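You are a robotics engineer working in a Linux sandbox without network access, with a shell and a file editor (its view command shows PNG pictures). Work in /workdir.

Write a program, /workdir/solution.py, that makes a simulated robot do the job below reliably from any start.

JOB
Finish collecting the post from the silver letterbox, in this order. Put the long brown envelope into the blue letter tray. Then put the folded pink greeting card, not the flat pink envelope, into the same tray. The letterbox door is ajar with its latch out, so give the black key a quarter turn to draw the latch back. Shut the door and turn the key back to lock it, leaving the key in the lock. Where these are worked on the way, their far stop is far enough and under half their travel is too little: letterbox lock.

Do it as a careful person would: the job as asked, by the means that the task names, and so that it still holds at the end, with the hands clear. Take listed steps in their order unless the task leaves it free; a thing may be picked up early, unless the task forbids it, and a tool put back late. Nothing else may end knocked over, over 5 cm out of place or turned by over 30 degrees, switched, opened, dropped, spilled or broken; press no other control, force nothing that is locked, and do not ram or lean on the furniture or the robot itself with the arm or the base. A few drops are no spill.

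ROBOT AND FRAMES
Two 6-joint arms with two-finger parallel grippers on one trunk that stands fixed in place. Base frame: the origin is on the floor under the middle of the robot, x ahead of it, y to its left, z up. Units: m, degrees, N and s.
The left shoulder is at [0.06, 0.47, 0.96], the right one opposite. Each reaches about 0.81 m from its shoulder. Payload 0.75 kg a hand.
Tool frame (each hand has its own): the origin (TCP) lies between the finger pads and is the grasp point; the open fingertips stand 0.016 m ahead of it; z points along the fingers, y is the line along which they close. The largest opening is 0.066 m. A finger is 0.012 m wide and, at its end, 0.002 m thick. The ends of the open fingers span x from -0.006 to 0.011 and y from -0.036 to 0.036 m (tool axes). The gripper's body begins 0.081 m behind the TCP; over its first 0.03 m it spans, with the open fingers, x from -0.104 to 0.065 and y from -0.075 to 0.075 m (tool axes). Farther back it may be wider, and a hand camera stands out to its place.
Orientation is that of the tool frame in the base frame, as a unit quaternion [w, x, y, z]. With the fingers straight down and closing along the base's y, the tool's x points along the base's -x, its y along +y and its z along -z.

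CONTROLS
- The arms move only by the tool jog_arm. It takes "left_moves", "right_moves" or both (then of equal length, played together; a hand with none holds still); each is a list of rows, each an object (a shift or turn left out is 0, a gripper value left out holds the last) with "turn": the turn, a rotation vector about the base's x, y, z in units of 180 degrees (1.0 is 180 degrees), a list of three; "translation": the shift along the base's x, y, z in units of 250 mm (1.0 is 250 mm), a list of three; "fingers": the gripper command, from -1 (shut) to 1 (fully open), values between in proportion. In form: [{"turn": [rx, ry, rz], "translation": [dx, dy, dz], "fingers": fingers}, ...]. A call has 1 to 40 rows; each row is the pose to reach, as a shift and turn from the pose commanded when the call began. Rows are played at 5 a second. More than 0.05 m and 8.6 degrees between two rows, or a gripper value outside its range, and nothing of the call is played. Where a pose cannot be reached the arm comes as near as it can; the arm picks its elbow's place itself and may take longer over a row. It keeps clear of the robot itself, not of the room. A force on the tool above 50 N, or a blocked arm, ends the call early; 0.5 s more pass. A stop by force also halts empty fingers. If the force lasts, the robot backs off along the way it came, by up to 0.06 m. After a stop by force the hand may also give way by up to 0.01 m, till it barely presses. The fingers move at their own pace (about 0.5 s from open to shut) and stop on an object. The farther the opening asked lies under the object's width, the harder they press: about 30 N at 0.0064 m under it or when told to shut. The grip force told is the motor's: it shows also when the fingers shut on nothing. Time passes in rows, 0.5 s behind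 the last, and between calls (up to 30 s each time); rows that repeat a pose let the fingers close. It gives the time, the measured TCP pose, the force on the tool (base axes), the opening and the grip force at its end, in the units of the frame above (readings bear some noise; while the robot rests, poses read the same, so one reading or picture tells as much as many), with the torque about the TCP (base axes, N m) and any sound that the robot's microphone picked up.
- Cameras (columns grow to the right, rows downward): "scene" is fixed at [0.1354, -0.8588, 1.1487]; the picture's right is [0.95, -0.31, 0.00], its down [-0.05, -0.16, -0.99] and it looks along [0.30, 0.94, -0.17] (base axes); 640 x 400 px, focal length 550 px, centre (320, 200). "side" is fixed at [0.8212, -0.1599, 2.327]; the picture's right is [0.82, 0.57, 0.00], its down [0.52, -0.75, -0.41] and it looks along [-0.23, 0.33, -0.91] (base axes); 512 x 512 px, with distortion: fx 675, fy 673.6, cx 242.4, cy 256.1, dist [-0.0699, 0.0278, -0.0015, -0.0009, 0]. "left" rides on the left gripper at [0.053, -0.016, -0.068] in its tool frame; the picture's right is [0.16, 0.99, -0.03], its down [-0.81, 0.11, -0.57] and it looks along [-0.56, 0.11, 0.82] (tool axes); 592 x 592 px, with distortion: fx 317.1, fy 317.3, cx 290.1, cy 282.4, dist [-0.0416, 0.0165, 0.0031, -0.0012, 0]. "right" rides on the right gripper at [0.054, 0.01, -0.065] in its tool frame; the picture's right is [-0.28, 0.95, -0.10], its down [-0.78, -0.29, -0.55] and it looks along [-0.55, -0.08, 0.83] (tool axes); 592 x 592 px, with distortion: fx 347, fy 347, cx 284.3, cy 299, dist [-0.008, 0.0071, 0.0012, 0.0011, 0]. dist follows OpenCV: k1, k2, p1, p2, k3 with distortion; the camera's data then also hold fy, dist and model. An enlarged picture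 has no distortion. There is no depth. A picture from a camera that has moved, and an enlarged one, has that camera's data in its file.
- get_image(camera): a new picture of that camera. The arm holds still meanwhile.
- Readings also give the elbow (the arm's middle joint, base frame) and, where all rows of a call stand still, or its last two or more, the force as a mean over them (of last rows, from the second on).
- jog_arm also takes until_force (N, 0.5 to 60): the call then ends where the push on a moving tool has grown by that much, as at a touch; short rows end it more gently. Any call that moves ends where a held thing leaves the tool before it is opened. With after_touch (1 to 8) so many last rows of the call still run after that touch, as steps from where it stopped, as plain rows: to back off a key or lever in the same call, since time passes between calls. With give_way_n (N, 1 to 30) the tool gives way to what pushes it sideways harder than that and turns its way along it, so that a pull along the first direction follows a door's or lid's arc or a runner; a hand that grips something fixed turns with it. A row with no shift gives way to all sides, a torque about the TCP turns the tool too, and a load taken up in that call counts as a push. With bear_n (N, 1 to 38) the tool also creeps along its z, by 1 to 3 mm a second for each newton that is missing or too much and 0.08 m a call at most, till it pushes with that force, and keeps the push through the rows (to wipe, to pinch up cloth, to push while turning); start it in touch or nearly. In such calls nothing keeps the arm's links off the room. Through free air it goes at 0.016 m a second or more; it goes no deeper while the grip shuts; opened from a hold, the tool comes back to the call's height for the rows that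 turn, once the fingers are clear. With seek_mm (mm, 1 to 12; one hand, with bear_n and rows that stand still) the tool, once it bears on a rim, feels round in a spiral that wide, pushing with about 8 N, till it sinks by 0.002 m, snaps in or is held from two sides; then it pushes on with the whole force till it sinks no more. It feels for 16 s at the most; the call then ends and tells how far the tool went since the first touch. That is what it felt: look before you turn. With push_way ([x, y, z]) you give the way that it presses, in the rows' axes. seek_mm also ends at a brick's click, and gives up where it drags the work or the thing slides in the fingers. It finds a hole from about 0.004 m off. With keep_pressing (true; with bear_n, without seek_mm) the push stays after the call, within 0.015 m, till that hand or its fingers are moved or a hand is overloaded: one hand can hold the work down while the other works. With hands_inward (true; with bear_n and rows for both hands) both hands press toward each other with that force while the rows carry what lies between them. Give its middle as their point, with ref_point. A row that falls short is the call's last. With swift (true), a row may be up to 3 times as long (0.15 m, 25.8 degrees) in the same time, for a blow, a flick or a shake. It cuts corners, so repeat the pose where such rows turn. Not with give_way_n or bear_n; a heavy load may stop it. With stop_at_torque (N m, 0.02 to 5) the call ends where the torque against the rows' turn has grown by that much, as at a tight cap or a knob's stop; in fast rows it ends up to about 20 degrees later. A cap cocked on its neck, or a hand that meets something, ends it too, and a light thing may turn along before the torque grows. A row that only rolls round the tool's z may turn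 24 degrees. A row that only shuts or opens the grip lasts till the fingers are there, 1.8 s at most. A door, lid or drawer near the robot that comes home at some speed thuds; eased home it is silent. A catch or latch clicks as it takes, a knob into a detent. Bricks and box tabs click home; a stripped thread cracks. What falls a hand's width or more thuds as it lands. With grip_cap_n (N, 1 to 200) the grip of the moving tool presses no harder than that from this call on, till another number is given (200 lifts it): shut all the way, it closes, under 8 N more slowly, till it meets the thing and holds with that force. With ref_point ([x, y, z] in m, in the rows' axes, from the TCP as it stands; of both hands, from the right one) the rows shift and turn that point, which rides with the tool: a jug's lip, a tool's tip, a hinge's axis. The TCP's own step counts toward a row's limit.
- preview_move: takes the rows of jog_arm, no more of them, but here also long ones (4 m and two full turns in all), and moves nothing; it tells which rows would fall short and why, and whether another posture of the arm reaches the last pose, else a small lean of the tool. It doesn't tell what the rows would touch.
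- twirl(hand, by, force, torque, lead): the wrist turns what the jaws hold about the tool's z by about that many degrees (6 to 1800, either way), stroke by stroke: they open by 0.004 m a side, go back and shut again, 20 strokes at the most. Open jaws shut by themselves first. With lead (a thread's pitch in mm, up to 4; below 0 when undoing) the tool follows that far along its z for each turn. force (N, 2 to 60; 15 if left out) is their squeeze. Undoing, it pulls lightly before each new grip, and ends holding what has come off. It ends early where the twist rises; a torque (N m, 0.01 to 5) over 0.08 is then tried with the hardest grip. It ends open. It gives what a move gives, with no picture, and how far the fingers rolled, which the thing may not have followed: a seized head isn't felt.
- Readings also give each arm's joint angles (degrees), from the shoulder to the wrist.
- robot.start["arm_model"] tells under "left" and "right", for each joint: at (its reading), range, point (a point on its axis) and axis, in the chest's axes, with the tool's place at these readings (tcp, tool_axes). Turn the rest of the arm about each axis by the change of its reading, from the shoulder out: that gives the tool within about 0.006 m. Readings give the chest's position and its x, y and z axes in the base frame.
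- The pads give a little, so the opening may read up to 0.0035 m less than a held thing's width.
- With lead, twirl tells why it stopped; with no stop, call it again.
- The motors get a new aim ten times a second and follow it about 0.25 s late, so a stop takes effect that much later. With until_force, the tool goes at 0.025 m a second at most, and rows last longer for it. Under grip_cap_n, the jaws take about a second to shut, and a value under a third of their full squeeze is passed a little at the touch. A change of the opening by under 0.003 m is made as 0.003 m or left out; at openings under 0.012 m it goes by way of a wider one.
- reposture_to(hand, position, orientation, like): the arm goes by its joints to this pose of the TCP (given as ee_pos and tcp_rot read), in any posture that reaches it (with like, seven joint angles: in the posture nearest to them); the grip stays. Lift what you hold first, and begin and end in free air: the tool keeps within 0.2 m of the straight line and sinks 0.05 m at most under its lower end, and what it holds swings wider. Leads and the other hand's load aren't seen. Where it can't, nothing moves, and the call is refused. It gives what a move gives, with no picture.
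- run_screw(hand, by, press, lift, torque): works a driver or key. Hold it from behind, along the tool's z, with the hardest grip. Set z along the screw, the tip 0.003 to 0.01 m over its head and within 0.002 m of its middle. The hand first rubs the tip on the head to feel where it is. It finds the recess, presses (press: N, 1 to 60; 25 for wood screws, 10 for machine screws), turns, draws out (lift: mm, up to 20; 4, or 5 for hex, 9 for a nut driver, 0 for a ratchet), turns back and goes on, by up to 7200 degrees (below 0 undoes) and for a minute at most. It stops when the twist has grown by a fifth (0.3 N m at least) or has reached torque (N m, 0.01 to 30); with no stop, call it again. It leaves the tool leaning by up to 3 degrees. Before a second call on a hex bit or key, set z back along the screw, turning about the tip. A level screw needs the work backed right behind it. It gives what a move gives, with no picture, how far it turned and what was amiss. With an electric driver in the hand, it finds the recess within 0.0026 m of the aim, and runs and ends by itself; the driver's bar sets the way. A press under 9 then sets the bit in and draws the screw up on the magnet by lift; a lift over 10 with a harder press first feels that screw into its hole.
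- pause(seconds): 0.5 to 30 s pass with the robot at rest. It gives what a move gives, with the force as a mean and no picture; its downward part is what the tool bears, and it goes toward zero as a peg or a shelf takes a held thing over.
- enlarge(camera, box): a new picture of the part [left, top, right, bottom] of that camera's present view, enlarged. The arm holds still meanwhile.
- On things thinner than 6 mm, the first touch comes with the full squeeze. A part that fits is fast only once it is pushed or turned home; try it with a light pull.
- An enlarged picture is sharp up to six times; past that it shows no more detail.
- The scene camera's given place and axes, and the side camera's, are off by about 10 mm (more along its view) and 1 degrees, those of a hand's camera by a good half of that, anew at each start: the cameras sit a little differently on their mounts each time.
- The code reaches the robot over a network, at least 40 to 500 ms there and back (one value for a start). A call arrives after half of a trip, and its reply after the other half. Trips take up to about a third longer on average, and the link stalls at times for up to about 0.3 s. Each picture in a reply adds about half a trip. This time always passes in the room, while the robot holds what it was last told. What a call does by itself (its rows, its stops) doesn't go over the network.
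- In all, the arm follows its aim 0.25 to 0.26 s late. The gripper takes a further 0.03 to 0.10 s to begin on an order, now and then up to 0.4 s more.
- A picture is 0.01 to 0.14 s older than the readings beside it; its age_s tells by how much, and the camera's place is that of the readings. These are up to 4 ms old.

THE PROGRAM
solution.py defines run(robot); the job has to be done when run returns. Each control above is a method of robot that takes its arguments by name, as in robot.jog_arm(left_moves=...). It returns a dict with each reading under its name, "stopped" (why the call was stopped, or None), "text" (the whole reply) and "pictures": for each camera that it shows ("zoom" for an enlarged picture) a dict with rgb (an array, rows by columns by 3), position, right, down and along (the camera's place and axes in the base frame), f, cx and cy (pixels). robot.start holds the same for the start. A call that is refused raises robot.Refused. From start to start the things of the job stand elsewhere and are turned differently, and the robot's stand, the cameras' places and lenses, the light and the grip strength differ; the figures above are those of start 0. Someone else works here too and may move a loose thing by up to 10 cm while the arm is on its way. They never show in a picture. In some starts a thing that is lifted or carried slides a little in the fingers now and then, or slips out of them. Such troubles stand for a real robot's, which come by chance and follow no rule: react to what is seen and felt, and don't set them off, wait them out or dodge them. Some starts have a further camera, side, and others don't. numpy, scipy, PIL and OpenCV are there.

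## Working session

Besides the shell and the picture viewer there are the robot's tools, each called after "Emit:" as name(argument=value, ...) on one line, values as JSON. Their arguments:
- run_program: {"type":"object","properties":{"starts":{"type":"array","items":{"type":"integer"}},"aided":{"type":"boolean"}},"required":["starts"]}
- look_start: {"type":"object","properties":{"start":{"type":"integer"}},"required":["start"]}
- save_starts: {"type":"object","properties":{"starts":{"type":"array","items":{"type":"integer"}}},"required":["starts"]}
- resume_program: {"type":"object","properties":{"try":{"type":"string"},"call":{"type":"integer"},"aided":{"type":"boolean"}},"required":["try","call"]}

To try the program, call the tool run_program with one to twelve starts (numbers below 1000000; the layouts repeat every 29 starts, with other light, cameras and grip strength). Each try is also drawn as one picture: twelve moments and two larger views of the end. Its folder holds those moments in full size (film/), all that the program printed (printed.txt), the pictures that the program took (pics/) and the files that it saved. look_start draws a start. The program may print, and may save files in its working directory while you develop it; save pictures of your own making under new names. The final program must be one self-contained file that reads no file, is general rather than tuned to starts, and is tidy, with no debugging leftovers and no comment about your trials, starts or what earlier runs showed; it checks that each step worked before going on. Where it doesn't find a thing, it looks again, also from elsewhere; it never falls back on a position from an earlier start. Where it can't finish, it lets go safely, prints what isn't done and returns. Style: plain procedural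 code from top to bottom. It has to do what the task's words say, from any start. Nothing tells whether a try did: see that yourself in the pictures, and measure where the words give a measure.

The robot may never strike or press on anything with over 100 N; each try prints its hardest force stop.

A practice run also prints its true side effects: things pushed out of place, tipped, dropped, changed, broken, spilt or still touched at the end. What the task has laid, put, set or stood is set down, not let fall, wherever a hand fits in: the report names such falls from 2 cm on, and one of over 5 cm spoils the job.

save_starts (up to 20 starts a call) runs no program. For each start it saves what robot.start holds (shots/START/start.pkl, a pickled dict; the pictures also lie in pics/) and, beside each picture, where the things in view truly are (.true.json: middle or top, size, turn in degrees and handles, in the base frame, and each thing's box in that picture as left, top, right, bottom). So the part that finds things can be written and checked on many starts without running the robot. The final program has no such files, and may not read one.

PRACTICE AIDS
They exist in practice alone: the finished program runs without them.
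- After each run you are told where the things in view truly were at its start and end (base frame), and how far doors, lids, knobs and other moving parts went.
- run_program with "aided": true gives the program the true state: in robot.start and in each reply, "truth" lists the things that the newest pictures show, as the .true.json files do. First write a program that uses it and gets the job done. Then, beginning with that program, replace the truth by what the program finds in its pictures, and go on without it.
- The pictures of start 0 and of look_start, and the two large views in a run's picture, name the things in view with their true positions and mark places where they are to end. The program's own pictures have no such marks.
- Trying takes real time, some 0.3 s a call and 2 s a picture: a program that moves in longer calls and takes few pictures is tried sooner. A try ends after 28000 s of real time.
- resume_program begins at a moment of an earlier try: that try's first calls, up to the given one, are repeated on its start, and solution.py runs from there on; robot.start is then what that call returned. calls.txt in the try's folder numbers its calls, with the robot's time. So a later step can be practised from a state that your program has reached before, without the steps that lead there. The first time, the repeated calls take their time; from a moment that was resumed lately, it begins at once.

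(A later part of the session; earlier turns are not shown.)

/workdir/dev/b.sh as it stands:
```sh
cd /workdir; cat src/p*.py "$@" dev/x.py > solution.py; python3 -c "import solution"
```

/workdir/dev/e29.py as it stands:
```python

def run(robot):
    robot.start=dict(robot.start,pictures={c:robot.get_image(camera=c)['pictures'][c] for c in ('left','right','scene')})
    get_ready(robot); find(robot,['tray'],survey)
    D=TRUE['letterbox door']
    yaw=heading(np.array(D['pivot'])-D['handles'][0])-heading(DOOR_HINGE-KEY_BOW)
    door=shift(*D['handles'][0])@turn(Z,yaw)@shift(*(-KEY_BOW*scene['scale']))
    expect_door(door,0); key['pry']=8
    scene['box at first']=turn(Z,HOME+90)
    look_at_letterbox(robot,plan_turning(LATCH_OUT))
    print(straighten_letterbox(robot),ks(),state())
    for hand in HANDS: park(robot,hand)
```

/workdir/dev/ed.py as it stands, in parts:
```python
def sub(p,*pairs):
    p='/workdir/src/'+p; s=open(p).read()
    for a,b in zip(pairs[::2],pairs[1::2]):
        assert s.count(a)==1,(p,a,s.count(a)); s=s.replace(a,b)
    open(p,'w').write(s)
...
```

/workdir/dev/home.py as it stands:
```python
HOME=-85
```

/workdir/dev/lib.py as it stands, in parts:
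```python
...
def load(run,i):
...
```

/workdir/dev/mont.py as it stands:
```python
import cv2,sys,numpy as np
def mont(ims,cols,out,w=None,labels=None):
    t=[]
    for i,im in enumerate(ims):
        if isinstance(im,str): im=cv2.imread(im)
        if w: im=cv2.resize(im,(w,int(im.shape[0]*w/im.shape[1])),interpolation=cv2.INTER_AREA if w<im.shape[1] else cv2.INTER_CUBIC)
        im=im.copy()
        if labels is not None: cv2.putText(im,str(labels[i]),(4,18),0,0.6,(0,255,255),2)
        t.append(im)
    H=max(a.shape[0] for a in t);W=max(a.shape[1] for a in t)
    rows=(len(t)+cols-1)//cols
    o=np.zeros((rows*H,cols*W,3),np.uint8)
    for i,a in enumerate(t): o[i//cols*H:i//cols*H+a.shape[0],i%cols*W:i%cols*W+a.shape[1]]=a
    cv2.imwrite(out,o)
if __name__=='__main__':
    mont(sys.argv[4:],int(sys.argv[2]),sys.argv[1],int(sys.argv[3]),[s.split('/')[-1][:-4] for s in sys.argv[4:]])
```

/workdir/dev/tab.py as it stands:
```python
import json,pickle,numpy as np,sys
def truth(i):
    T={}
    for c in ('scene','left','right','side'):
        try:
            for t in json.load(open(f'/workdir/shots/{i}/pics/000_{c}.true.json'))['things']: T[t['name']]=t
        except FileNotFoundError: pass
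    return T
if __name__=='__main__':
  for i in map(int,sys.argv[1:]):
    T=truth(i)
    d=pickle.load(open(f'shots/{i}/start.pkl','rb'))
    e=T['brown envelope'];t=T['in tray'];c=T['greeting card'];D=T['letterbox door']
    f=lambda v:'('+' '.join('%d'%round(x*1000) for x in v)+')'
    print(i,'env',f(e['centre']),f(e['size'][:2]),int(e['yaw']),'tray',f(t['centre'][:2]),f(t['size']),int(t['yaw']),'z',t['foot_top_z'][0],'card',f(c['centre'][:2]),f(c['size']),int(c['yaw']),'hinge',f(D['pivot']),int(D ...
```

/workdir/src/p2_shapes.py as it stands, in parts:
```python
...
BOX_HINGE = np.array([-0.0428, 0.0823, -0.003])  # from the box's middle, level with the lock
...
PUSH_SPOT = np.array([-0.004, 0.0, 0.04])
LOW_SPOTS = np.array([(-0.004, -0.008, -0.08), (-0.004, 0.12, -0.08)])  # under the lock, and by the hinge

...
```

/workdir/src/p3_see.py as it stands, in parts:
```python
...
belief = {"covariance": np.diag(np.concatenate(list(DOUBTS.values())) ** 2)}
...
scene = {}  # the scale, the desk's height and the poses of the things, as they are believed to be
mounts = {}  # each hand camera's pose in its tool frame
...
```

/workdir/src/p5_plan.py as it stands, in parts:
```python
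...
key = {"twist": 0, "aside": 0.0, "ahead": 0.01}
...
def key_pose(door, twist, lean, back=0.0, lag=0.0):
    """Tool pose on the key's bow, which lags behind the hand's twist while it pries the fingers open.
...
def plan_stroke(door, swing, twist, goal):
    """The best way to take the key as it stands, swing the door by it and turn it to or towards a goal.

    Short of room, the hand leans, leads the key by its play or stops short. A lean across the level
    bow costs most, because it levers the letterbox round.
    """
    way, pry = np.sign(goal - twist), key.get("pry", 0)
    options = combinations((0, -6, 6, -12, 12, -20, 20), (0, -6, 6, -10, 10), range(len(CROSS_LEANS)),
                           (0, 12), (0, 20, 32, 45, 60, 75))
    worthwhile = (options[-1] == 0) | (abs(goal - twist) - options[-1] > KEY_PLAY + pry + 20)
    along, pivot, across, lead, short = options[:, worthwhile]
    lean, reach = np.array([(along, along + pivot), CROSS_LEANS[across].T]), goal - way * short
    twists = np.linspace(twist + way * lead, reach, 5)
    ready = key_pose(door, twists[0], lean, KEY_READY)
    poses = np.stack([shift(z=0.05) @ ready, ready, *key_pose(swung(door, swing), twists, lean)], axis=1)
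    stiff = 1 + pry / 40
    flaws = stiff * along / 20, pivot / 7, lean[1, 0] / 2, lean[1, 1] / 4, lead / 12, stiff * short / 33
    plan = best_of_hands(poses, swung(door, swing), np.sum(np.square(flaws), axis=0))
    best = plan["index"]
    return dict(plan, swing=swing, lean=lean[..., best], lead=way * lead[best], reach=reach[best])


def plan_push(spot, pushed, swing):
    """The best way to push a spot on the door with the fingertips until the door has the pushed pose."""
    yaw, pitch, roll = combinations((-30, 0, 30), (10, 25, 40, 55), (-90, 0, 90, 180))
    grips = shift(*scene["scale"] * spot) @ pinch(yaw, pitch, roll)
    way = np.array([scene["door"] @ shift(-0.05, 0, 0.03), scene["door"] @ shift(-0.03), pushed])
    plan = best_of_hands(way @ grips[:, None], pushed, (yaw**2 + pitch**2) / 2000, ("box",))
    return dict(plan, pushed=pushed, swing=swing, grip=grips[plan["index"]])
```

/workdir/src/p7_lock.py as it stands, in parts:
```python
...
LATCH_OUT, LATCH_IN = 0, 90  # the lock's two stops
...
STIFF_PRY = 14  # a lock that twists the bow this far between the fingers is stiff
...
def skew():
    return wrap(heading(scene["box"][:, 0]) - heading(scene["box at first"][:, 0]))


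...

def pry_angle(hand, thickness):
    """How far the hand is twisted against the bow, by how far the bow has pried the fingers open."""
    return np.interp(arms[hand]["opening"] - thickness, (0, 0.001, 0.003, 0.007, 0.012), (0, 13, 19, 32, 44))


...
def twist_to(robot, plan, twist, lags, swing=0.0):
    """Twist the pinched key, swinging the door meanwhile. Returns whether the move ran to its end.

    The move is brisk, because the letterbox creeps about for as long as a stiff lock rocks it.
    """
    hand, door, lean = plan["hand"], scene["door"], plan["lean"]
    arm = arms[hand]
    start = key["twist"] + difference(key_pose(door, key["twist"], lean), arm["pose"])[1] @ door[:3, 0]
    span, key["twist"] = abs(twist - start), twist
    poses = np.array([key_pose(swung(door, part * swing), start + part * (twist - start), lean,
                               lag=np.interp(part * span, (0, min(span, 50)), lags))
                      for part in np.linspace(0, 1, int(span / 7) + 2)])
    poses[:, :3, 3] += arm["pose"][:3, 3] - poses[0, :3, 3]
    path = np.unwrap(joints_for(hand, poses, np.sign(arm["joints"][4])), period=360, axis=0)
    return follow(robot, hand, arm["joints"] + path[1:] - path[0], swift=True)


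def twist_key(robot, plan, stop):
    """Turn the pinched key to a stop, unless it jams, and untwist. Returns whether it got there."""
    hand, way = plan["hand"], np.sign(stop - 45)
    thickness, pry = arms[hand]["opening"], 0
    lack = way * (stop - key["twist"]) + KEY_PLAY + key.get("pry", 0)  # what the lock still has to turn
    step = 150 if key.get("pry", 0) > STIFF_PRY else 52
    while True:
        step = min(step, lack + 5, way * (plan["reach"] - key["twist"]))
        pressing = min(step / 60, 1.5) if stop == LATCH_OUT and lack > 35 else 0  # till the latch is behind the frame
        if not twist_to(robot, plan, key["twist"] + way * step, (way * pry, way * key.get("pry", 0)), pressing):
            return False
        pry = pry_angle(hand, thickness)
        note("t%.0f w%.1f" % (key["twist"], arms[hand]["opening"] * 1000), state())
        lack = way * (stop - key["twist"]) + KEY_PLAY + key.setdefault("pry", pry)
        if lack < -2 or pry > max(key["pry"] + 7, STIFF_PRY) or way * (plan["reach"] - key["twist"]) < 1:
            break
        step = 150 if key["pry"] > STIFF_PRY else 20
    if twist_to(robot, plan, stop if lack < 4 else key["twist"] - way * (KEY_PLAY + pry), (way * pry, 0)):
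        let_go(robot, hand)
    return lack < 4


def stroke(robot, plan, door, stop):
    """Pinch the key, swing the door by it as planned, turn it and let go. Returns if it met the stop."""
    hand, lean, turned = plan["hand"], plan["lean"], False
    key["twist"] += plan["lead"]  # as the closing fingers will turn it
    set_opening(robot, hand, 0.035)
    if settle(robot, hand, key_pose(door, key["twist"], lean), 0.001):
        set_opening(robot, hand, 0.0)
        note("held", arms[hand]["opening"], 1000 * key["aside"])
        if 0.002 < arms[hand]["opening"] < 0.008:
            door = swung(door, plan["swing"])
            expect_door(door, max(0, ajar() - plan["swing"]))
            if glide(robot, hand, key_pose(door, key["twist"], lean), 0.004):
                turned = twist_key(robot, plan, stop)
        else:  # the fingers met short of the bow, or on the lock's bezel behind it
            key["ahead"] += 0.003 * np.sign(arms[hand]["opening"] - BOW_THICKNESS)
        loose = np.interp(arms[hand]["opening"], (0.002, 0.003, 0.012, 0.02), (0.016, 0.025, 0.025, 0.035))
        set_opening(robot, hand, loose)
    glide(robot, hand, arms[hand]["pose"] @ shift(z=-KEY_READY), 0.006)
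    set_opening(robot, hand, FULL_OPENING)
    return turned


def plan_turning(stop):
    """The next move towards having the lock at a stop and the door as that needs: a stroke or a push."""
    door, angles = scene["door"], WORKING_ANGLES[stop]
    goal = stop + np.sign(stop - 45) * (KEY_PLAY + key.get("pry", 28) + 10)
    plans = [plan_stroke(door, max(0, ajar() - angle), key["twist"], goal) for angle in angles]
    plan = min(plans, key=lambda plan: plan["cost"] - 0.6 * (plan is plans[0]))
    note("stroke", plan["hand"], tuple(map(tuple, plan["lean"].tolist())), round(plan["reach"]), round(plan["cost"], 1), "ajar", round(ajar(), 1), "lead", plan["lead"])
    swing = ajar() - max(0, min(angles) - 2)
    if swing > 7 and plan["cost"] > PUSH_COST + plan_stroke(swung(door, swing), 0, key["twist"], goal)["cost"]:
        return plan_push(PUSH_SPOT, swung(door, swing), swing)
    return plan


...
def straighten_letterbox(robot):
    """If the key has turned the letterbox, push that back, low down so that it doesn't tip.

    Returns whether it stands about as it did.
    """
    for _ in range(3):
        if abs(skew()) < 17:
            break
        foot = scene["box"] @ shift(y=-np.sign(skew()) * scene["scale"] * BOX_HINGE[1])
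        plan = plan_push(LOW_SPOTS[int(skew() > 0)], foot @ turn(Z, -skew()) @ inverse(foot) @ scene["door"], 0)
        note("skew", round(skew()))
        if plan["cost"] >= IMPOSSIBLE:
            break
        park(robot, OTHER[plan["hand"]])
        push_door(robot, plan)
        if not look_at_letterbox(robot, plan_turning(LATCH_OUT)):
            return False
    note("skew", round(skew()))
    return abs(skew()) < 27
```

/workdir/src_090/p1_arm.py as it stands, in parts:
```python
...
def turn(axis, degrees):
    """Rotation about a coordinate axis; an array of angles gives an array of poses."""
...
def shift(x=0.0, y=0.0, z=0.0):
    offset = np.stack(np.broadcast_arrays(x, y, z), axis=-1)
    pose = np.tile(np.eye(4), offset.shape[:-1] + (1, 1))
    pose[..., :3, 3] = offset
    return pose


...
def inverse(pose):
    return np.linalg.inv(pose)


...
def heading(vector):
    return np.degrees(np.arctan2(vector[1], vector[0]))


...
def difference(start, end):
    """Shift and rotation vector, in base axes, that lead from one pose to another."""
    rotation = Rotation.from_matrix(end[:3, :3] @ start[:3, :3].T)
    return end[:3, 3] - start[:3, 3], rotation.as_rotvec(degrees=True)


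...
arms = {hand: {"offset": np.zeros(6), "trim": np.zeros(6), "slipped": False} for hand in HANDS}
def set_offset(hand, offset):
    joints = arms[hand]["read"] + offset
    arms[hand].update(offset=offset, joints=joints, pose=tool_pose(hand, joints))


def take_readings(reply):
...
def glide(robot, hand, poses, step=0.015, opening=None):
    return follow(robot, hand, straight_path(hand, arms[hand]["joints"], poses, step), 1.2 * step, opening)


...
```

```bash
cd /workdir/dev; sed -i "s/        if t.startswith('held') or re.match(r't-?\\\\d+ w',t):/        if 'letterbox lock' in T and (t.startswith('held') or re.match(r't-?\\\\d+ w',t)):/" a77.py; python3 a77.py | cut -c1-190
```

```text
(False, 'left', -12) 1 [4.0, 4.0, 4.0, 4.0]
(False, 'left', -6) 1 [-2.0, -2.0, -2.0, -2.0]
(False, 'left', 0) 15 [-2.0, -1.0, -0.0, 0.0]
(False, 'left', 6) 10 [-2.0, -0.0, 1.0, 1.0]
(False, 'left', 12) 1 [0.0, 0.0, 0.0, 0.0]
(True, 'left', -20) 4 [5.0, 11.0, 13.0, 14.0]
(True, 'left', -12) 4 [1.0, 3.0, 4.0, 4.0]
(True, 'left', -6) 2 [3.0, 3.0, 3.0, 3.0]
(True, 'left', 0) 7 [1.0, 2.0, 3.0, 3.0]
(True, 'right', -6) 1 [6.0, 6.0, 6.0, 6.0]
(True, 'right', 0) 7 [0.0, 2.0, 14.0, 28.0]
(True, 'right', 6) 9 [0.0, 6.0, 10.0, 13.0]
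(True, 'right', 12) 2 [1.0, 2.0, 2.0, 2.0]
(True, 'right', 20) 1 [2.0, 2.0, 2.0, 2.0]
079 6073 r ((0,0),(3,3)) t84 x-4 w4.2 Y0 | t32 x-5 w4.6 Y8 | t12 x-4 w4.6 Y11 | t-8 x-3 w5.4 Y20 | t-17 x-2 w6.4 Y28
080 5050 l ((-20,-20),(0,0)) t90 x0 w4.3 Y0 | t38 x-17 w4.7 Y9 | t18 x-10 w4.7 Y11 | t-2 x-3 w4.7 Y11 | t-12 x2 w4.7 Y11
080 5058 r ((6,0),(0,4)) t93 x-4 w4.1 Y0 | t41 x-3 w4.4 Y6 | t21 x-2 w4.4 Y6 | t1 x0 w4.4 Y6 | t-19 x2 w4.4 Y7 | t-31 x3 w5.4 Y7
080 5065 r ((6,-4),(0,4)) t93 x-3 w4.3 Y0 | t41 x-14 w4.7 Y7 | t21 x-8 w4.7 Y7 | t1 x-1 w4.5 Y7 | t-19 x5 w4.5 Y7 | t-27 x7 w5.0 Y7
080 6008 r ((6,-4),(0,4)) t90 x-4 w4.3 Y0 | t-38 x11 w7.7 Y13
080 6068 l ((-20,-26),(0,0)) t90 x1 w4.1 Y0 | t38 x-10 w4.1 Y5 | t18 x-5 w4.1 Y5 | t5 x-1 w4.1 Y5
080 6068 r ((20,20),(3,3)) t9 x-3 w4.1 Y0 | t-22 x-3 w4.8 Y2
080 6073 r ((6,0),(0,4)) t87 x-3 w4.2 Y0 | t35 x-3 w4.6 Y5 | t15 x-1 w4.6 Y6 | t-5 x0 w4.6 Y7 | t-25 x1 w5.0 Y9 | t-32 x1 w5.9 Y9
080 6075 l ((-12,-12),(0,0)) t90 x-0 w4.3 Y0 | t38 x-11 w4.7 Y3 | t18 x-6 w4.7 Y4 | t-2 x-0 w4.7 Y4 | t-12 x3 w4.7 Y4
080 6075 r ((12,12),(0,0)) t12 x0 w4.3 Y0 | t-27 x1 w5.6 Y1
084 6126 l ((-20,-20),(0,0)) t90 x-1 w4.0 Y0 | t-6 x-8 w11.0 Y14
089 6034 l ((-12,-12),(0,0)) t90 x0 w4.0 Y0 | t38 x-6 w4.4 Y1 | t18 x-3 w4.4 Y1 | t-2 x-0 w4.4 Y1 | t-22 x3 w4.4 Y1 | t-27 x4 w5.2 Y1
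089 6092 l ((-12,-18),(0,0)) t93 x0 w4.3 Y0 | t41 x-8 w4.3 Y3 | t21 x-4 w4.3 Y4 | t1 x-0 w4.3 Y4 | t-19 x4 w4.3 Y4 | t-22 x5 w5.0 Y4
089 6101 l ((-12,-12),(0,0)) t90 x-1 w4.2 Y0 | t38 x-7 w4.3 Y2 | t18 x-4 w4.3 Y2 | t-2 x1 w4.3 Y2 | t-22 x4 w4.6 Y2
092 6153 r ((6,0),(0,4)) t90 x-5 w4.3 Y0 | t38 x-4 w5.0 Y5 | t18 x-3 w6.2 Y6 | t-2 x-1 w9.0 Y6
092 6155 l ((-20,-26),(0,0)) t90 x-2 w4.2 Y0 | t38 x-15 w4.9 Y9 | t18 x-8 w4.9 Y10 | t-0 x-1 w4.6 Y10
092 6155 r ((12,12),(3,3)) t9 x-3 w4.2 Y0 | t-27 x-1 w5.3 Y2
092 6163 r ((-6,-6),(0,0)) t78 x-3 w4.1 Y0 | t-40 x13 w8.0 Y6
```

```bash
cd /workdir/dev; cat > a78.py <<'E'
from lib import *
import re
for d in sys.argv[1:]:
    L=pickle.load(open('/workdir/runs/%s_start%s/log.pkl'%tuple(d.split(':')),'rb')); T={}; on=False; print(d); n=0
    for e in L:
        if e['kind']=='note':
            t=e['text']; m=re.match(r'stroke (\w+) (\(.*\)) (-?\d+)',t)
            if m: plan=m
            if t.startswith('held') and int(plan[3])<45 and not n: on=True; by0=None; n=1; print(plan[0])
            continue
        T.update(e['truth'])
        if on:
            h=plan[1]; A=e['arms'][h]; take_readings(e['reply']); set_offset(h,A['offset']); P=arms[h]['pose']
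            a=np.array(T['letterbox lock']['axis']); a=a*np.sign(a@P[:3,2]); by=heading(a)+T['letterbox door']['now']
            if by0 is None: by0=by; p0=P[:3,3]; k0=np.array(T['letterbox lock']['pivot'])
            Q=turn(Z,by0)[:3,:3].T; R=Q@P[:3,:3]; z=R[:,2]
            print(' t%.0f plan%.1f x%.1f xnow%.1f yaw%.1f pit%.1f w%.1f Y%.1f tilt%.1f L%.0f'%(e['key']['twist'],heading(e['scene']['door'][:,0])-by0,np.degrees(np.arcsin(R[0,1])),np.degrees(np.arcsin(a@P[:3,1])),heading(z),-np.degrees(np.arcsin(z[2])),1000*arms[h]['opening'],by-by0,np.degrees(a[2]),T['letterbox lock']['now']),(1000*Q@(P[:3,3]-p0)).round(),(1000*Q@(T['letterbox lock']['pivot']-k0)).round(),arms[h]['read'].round())
            n+=1
            if n>5: on=False
E
python3 a78.py 092:6155 080:5050 080:6073 080:5065 089:6101
```

```text
092:6155
stroke left ((-20, -26), (0, 0)) 0
 t90 plan2.8 x-2.8 xnow-2.8 yaw3.0 pit27.9 w4.2 Y0.0 tilt0.0 L90 [0. 0. 0.] [0. 0. 0.] [ -56.   69.   44. -112.  -59.   76.]
 t38 plan2.8 x-5.8 xnow0.2 yaw-12.4 pit17.2 w4.9 Y9.3 tilt0.0 L63 [ 4.  5. -3.] [5. 3. 0.] [-54.  63.  66. -78. -47.  -4.]
 t18 plan2.8 x-3.0 xnow0.2 yaw-16.5 pit8.4 w4.9 Y9.9 tilt0.0 L41 [ 5.  5. -4.] [7. 1. 0.] [-54.  65.  69. -61. -52. -37.]
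 t-0 plan2.8 x-0.5 xnow-0.4 yaw-17.4 pit0.7 w4.6 Y9.9 tilt0.0 L23 [ 5.  4. -6.] [7. 0. 0.] [-53.  69.  67. -53. -59. -59.]
 t22 plan2.8 x0.0 xnow3.4 yaw-17.5 pit6.6 w4.2 Y9.5 tilt0.0 L23 [ 6.  3. -5.] [ 8. -1.  0.] [-53.  66.  69. -58. -53. -36.]
080:5050
stroke left ((-20, -20), (0, 0)) -12
 t90 plan0.1 x-0.3 xnow-2.9 yaw0.6 pit26.8 w4.3 Y0.0 tilt0.0 L90 [0. 0. 0.] [0. 0. 0.] [ -55.   70.   34. -116.  -54.   91.]
 t38 plan0.1 x-7.2 xnow-1.7 yaw-10.2 pit17.5 w4.7 Y8.3 tilt0.0 L63 [11.  9. -2.] [12.  8.  1.] [-52.  62.  56. -87. -41.  14.]
 t18 plan0.1 x-5.4 xnow-1.9 yaw-13.2 pit10.1 w4.7 Y10.1 tilt0.0 L42 [14. 10. -2.] [16.  8.  2.] [-52.  63.  59. -70. -42. -21.]
 t-2 plan0.1 x-2.9 xnow-2.2 yaw-13.6 pit2.8 w4.7 Y10.1 tilt-0.6 L22 [16. 10. -6.] [18.  8.  1.] [-52.  67.  59. -60. -48. -49.]
 t-12 plan0.1 x-1.1 xnow-2.9 yaw-13.4 pit-1.3 w4.7 Y10.1 tilt0.0 L12 [15. 11. -7.] [17.  8.  0.] [-52.  69.  57. -56. -51. -61.]
080:6073
stroke right ((6, 0), (0, 4)) -37
 t87 plan-0.6 x-3.5 xnow-3.5 yaw3.5 pit0.2 w4.0 Y0.0 tilt0.0 L90 [0. 0. 0.] [0. 0. 0.] [  57.   66.   74. -121.   66.  142.]
 t35 plan-0.6 x-1.8 xnow0.3 yaw3.7 pit-0.5 w4.6 Y3.6 tilt0.0 L61 [ 2. -1. -1.] [ 2. -2.  0.] [  57.   67.   73. -122.   66.   93.]
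 t15 plan-0.6 x-0.8 xnow0.4 yaw4.6 pit-0.6 w4.6 Y4.0 tilt0.0 L42 [ 3. -1. -1.] [ 3. -1.  0.] [  56.   67.   74. -124.   66.   74.]
 t-5 plan-0.6 x0.2 xnow-0.1 yaw6.0 pit0.1 w4.6 Y5.7 tilt0.0 L22 [ 5. -1. -1.] [5. 0. 0.] [  56.   66.   75. -125.   65.   55.]
 t-25 plan-0.6 x0.8 xnow-1.8 yaw6.2 pit1.7 w5.0 Y6.9 tilt0.0 L3 [ 6. -1. -1.] [6. 0. 0.] [  56.   65.   76. -124.   63.   35.]
080:5065
stroke right ((6, -4), (0, 4)) -32
 t93 plan-0.3 x-3.6 xnow-3.6 yaw3.8 pit4.0 w4.3 Y0.0 tilt0.0 L90 [0. 0. 0.] [0. 0. 0.] [  53.   65.   67. -122.   55.  143.]
 t41 plan-0.3 x-2.4 xnow1.1 yaw2.4 pit1.0 w4.7 Y5.2 tilt0.0 L64 [ 3. -2. -1.] [ 4. -3.  0.] [  53.   67.   65. -123.   58.   93.]
 t21 plan-0.3 x-1.4 xnow0.4 yaw3.9 pit-0.1 w4.7 Y4.6 tilt0.0 L44 [ 5. -3. -1.] [ 6. -5.  0.] [  52.   67.   66. -127.   59.   76.]
 t1 plan-0.3 x-0.5 xnow-0.3 yaw6.3 pit0.2 w4.5 Y4.6 tilt0.0 L24 [ 5. -5. -2.] [ 5. -6.  0.] [  51.   66.   68. -130.   57.   59.]
 t-19 plan-0.3 x0.2 xnow-1.2 yaw6.5 pit1.8 w4.5 Y4.8 tilt0.0 L4 [ 5. -6. -2.] [ 6. -7.  0.] [  51.   65.   69. -129.   56.   38.]
089:6101
stroke left ((-12, -12), (0, 0)) -28
 t90 plan1.7 x-1.7 xnow-1.7 yaw1.6 pit12.1 w4.2 Y0.0 tilt0.0 L90 [0. 0. 0.] [0. 0. 0.] [-41.  39. 121. -91. -79.  21.]
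 t38 plan1.7 x-1.6 xnow-0.4 yaw-7.0 pit7.7 w4.3 Y2.0 tilt0.0 L54 [ 2.  1. -1.] [ 1. -3.  0.] [-41.  41. 127. -80. -82. -38.]
 t18 plan1.7 x-0.6 xnow0.2 yaw-9.1 pit3.8 w4.3 Y2.4 tilt0.0 L35 [ 2.  1. -2.] [ 3. -3.  0.] [-41.  43. 127. -76. -86. -61.]
 t-2 plan1.7 x0.4 xnow0.4 yaw-9.5 pit-0.6 w4.3 Y2.4 tilt0.0 L15 [ 2.  1. -4.] [ 3. -3.  0.] [-41.  47. 126. -75. -90. -83.]
 t-22 plan1.7 x1.3 xnow0.5 yaw-8.7 pit-4.6 w4.6 Y2.4 tilt0.0 L-0 [ 3.  1. -5.] [ 3. -3.  0.] [ -40.   50.  124.  -75.  -95. -103.]
```

```bash
cd /workdir/dev; cat > a79.py <<'E'
import lib
from lib import *
import collections,copy
lib.note=lambda *a:None
def load(d,call):
    L=pickle.load(open('/workdir/runs/%s_start%s/log.pkl'%tuple(d.split(':')),'rb'))
    e=[e for e in L if e['kind']!='note' and e['call']==call][0]
    scene.clear(); scene.update(copy.deepcopy(e['scene'])); arms.update(copy.deepcopy(e['arms'])); key.clear(); key.update(e['key']); belief.update(e['belief']); mounts.update(e['mounts'])
if __name__=='__main__':
  rng=np.random.default_rng(0)
  for d,call in (('092:6155',89),('092:6153',116),('092:6153',123)):
    C=collections.Counter()
    for k in range(16):
        load(d,call); S=shift(*rng.normal(0,0.003,3)); scene['door']=S@scene['door']; scene['box']=S@scene['box']
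        p=plan_turning(LATCH_OUT)
        C['push' if 'grip' in p else '%s%s r%.0f'%(p['hand'][0],p['lean'].ravel().tolist(),p['reach'])]+=1
    print(d,call,dict(C))
E
python3 a79.py; sed -n 1,7p lib.py
```

```text
092:6155 89 {'l[-20, -26, 0, 0] r-0': 10, 'l[-20, -20, 0, -4] r13': 4, 'l[-20, -20, 0, 0] r-0': 2}
092:6153 116 {'push': 13, 'r[6, -4, 0, 4] r-36': 2, 'r[0, -6, 0, 4] r-36': 1}
092:6153 123 {'r[6, 0, 0, 4] r-36': 11, 'r[0, 0, 0, 0] r-36': 3, 'r[6, -4, 3, 3] r-36': 2}
import glob,pickle,sys,time
sys.path.insert(0,'/workdir/dev')
from mont import mont
from tab import truth
for _f in sorted(glob.glob('/workdir/src/p*.py')): exec(compile(open(_f).read(),_f,'exec'))
np.set_printoptions(precision=1,suppress=True,linewidth=200)
def start(i): return pickle.load(open(f'/workdir/shots/{i}/start.pkl','rb'))
```

```bash
cd /workdir; cd dev; python3 a78.py 084:6126 080:6008 092:6163 080:6068 080:6075 | cut -c1-95
```

```text
084:6126
stroke left ((-20, -20), (0, 0)) -6
 t90 plan2.5 x-2.7 xnow-3.2 yaw2.9 pit23.4 w4.0 Y0.0 tilt0.0 L90 [0. 0. 0.] [0. 0. 0.] [ -57.  
 t-6 plan2.5 x-9.3 xnow-9.7 yaw-12.4 pit8.5 w11.0 Y14.2 tilt0.0 L46 [10. 10. -3.] [9. 3. 0.] [-
 t43 plan2.5 x-3.3 xnow6.3 yaw-9.8 pit12.5 w4.5 Y15.4 tilt0.0 L46 [10.  8.  0.] [9. 1. 0.] [-54
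 t43 plan2.5 x-3.4 xnow6.1 yaw-9.8 pit12.5 w24.5 Y15.4 tilt0.0 L46 [11.  8.  1.] [9. 2. 0.] [-5
 t43 plan2.5 x-3.3 xnow6.1 yaw-10.0 pit12.4 w24.5 Y15.4 tilt0.0 L46 [-27.  13.  10.] [9. 2. 0.]
080:6008
stroke right ((6, -4), (0, 4)) -43
 t90 plan-0.2 x-3.6 xnow-3.6 yaw3.7 pit4.2 w4.2 Y0.0 tilt1.1 L90 [0. 0. 0.] [0. 0. 0.] [  53.  
 t-38 plan-0.2 x1.3 xnow-4.1 yaw6.3 pit2.8 w7.7 Y9.5 tilt0.0 L-0 [ 5. -4. -3.] [ 5. -5.  0.] [ 
 t0 plan-0.2 x-1.1 xnow-1.2 yaw6.6 pit1.2 w4.2 Y9.3 tilt0.0 L0 [ 4. -3. -2.] [ 5. -7.  0.] [  5
 t0 plan-0.2 x-0.6 xnow-0.7 yaw6.5 pit0.7 w4.2 Y9.3 tilt0.0 L0 [ 5. -3. -3.] [ 6. -6.  0.] [  5
 t0 plan-0.2 x-0.4 xnow-0.5 yaw6.7 pit0.5 w5.4 Y9.3 tilt0.0 L-0 [ 6. -2. -4.] [ 7. -5.  0.] [  
092:6163
stroke right ((-6, -6), (0, 0)) -44
 t78 plan3.6 x-3.5 xnow-3.5 yaw2.2 pit6.3 w4.1 Y0.0 tilt0.0 L77 [0. 0. 0.] [0. 0. 0.] [  53.   
 t-40 plan3.6 x0.7 xnow-2.7 yaw-0.6 pit-1.4 w8.0 Y5.9 tilt0.0 L-0 [ 4.  0. -4.] [ 5. -3.  1.] [
 t0 plan3.6 x-0.2 xnow-0.2 yaw-0.6 pit0.2 w4.1 Y6.4 tilt0.0 L-0 [ 4.  1. -2.] [ 5. -3.  0.] [  
 t0 plan3.6 x0.3 xnow0.3 yaw-0.8 pit-0.3 w4.1 Y6.3 tilt0.0 L-0 [ 5.  1. -3.] [ 6. -3.  0.] [  5
 t0 plan3.6 x0.7 xnow0.7 yaw-0.6 pit-0.7 w5.6 Y6.3 tilt0.0 L-0 [ 5.  2. -4.] [ 6. -3.  0.] [  5
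080:6068
stroke left ((-20, -26), (0, 0)) 5
 t90 plan1.6 x-1.7 xnow-1.7 yaw1.7 pit27.0 w4.1 Y0.0 tilt0.0 L90 [0. 0. 0.] [0. 0. 0.] [ -57.  
 t38 plan1.6 x-2.4 xnow0.6 yaw-14.8 pit14.4 w4.1 Y4.6 tilt0.0 L56 [ 2.  6. -3.] [2. 3. 0.] [-54
 t18 plan1.6 x-1.2 xnow0.4 yaw-16.6 pit6.8 w4.1 Y5.2 tilt0.0 L36 [ 2.  7. -5.] [3. 4. 0.] [-54.
 t5 plan1.6 x-0.1 xnow0.4 yaw-16.7 pit1.7 w4.1 Y4.8 tilt0.0 L23 [ 2.  8. -6.] [3. 4. 0.] [-54. 
 t22 plan1.6 x-0.8 xnow1.1 yaw-16.6 pit7.1 w4.1 Y5.3 tilt0.0 L22 [ 2.  7. -5.] [3. 4. 0.] [-54.
080:6075
stroke left ((-12, -12), (0, 0)) -12
 t90 plan1.2 x-1.1 xnow-1.1 yaw1.0 pit11.9 w4.3 Y0.0 tilt0.0 L90 [0. 0. 0.] [0. 0. 0.] [-58.  6
 t38 plan1.2 x-1.8 xnow-0.4 yaw-7.1 pit8.0 w4.7 Y2.3 tilt0.0 L57 [ 2.  1. -1.] [ 2. -1.  0.] [-
 t18 plan1.2 x-1.3 xnow-0.2 yaw-9.2 pit4.6 w4.7 Y3.5 tilt0.0 L37 [ 2.  1. -2.] [ 3. -2.  0.] [-
 t-2 plan1.2 x-0.4 xnow-0.5 yaw-9.6 pit0.3 w4.7 Y3.5 tilt0.0 L17 [ 2.  1. -4.] [ 3. -2.  0.] [-
 t-12 plan1.2 x0.0 xnow-0.7 yaw-9.7 pit-1.9 w4.7 Y3.6 tilt0.0 L7 [ 2.  1. -4.] [ 3. -2.  0.] [-
```

```bash
cd /workdir/dev && python3 - <<'E'
from ed import *
sub('p2_shapes.py','[(-0.004, -0.008, -0.08), (-0.004, 0.12, -0.08)])  # under the lock, and by the hinge','[(-0.006, -0.02, -0.08), (-0.006, 0.132, -0.08)])  # under the lock, and by the hinge')
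sub('p7_lock.py','''def pry_angle(hand, thickness):''','''def stiff():
    return key.get("pry", 0) > STIFF_PRY


def pry_angle(hand, thickness):''',
'lag=np.interp(part * span, (0, min(span, 50)), lags))','lag=stiff() * np.interp(part * span, (0, min(span, 50)), lags))',
'step = 150 if key.get("pry", 0) > STIFF_PRY else 52','step = 150 if stiff() else 52',
'step = 150 if key["pry"] > STIFF_PRY else 20','step = 150 if stiff() else 20',
'''            if glide(robot, hand, key_pose(door, key["twist"], lean), 0.004):
''','''            holding = key_pose(door, key["twist"], lean)
            if glide(robot, hand, holding, 0.004):
                dip = difference(holding, arms[hand]["pose"])[1] @ door[:3, 1]
                if dip > 2.5:  # at the end of its reach the hand leans more than planned
                    lean[0, 1] -= dip * key["twist"] / 90
''',
'''    """If the key has turned the letterbox, push that back, low down so that it doesn't tip.

    Returns whether it stands about as it did.
''','''    """If working the key has turned the letterbox far, push it back. Returns whether it is straight enough.

    The push is low down, so that the box doesn't tip, and goes part of the way, as the box also slides.
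''','abs(skew()) < 17','abs(skew()) < 24',
'''        foot = scene["box"] @ shift(y=-np.sign(skew()) * scene["scale"] * BOX_HINGE[1])
        plan = plan_push(LOW_SPOTS[int(skew() > 0)], foot @ turn(Z, -skew()) @ inverse(foot) @ scene["door"], 0)
''','''        side = np.sign(skew())
        pivot = scene["box"] @ shift(-0.02, -0.125 * side)
        pushed = pivot @ turn(Z, 19 * side - skew()) @ inverse(pivot) @ scene["door"]
        plan = plan_push(LOW_SPOTS[int(side > 0)], pushed, 0)
''','abs(skew()) < 27','abs(skew()) < 28')
sub('p5_plan.py','''    stiff = 1 + pry / 40
    flaws = stiff * along / 20, pivot / 7, lean[1, 0] / 2, lean[1, 1] / 4, lead / 12, stiff * short / 33
''','''    effort = 1 + pry / 40
    flaws = effort * along / 20, pivot / 7, lean[1, 0] / 2, lean[1, 1] / 4, lead / 12, effort * short / 33
''')
E
python3 - <<'E'
from lib import *
scene['scale']=1
a=key_pose(np.eye(4),90,np.array([[-20,-20],[0,0]])); b=key_pose(np.eye(4),90,np.array([[-20,-27],[0,0]]))
print(difference(a,b)[1])
E
sed -n '/^def plan_stroke/,/^def plan_push/p' ../src/p5_plan.py | grep -n 'lean'; cd ..; sh dev/b.sh dev/e29.py dev/home.py
```

```text
[-0.  7. -0.]
4:    Short of room, the hand leans, leads the key by its play or stops short. A lean across the level
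12:    lean, reach = np.array([(along, along + pivot), CROSS_LEANS[across].T]), goal - way * short
14:    ready = key_pose(door, twists[0], lean, KEY_READY)
15:    poses = np.stack([shift(z=0.05) @ ready, ready, *key_pose(swung(door, swing), twists, lean)], axis=1)
17:    flaws = effort * along / 20, pivot / 7, lean[1, 0] / 2, lean[1, 1] / 4, lead / 12, effort * short / 33
20:    return dict(plan, swing=swing, lean=lean[..., best], lead=way * lead[best], reach=reach[best])
```

Emit:
resume_program(try="091_start6155", call=144, aided=true)

```text
start 6155: the program ran to its end; ended at 380 s after 35 calls; force stops 0; side effects: none; picture: runs/098_start6155/film.png
truly, at the start (base frame, m): brown envelope middle [0.617, 0.094, 0.929], turned -85.0 degrees; in tray middle [0.424, 0.383, 0.69], turned -68.0 degrees; greeting card middle [0.399, -0.038, 0.728], turned -110.0 degrees; letterbox lock middle [0.521, 0.008, 0.792], turned to 0.0 degrees (shut 0.0, open 90.0); letterbox door middle [0.536, 0.068, 0.787], turned to 25.0 degrees (shut 0.0, open 112.0); black key middle [0.51, 0.019, 0.791], turned -20.0 degrees; letterbox middle [0.611, 0.068, 0.795], turned -85.0 degrees
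truly, at the end (base frame, m): brown envelope middle [0.464, 0.4, 0.664], turned 20.0 degrees; in tray middle [0.424, 0.383, 0.69], turned -68.0 degrees; greeting card middle [0.468, 0.38, 0.691], turned 93.0 degrees; letterbox door middle [0.578, 0.089, 0.787], turned to 0.2 degrees (shut 0.0, open 112.0)
truly, parts that move: letterbox lock turns from 0 (shut) to 90 (open) degrees: 0 at the start, 0 to 0.5 on the way, 0.5 at the end; letterbox door turns from 0 (shut) to 112 (open) degrees: 25 at the start, 0.2 to 25 on the way, 0.2 at the end
True -2,-1 t2 L0.5 D0.2
```

```bash
cd /workdir && grep -v '~\|chi\|group\|stroke' runs/098_start6155/notes.txt | tail -7; sh dev/b.sh
```

```text
22 door 0.92 [12, 3, -2, -4, -1, 3]
22 BOX 0.0 10.3 L0.3 D0.2
22 skew 33
24 push left 1.9 6
34 door 0.89 [3, 4, 8, 0, -1, 0]
34 BOX 1.5 14.2 L0.5 D0.2
34 skew 20
```

```bash
cd /workdir/dev && python3 - <<'E'
from ed import *
sub('p5_plan.py','CROSS_LEANS[across].T]), goal','CROSS_LEANS[across].T], float), goal')
sub('p7_lock.py','tuple(map(tuple, plan["lean"].tolist()))','tuple(map(tuple, plan["lean"].astype(int).tolist()))')
E
cd ..; sh dev/b.sh
```

```text
(no output)
```

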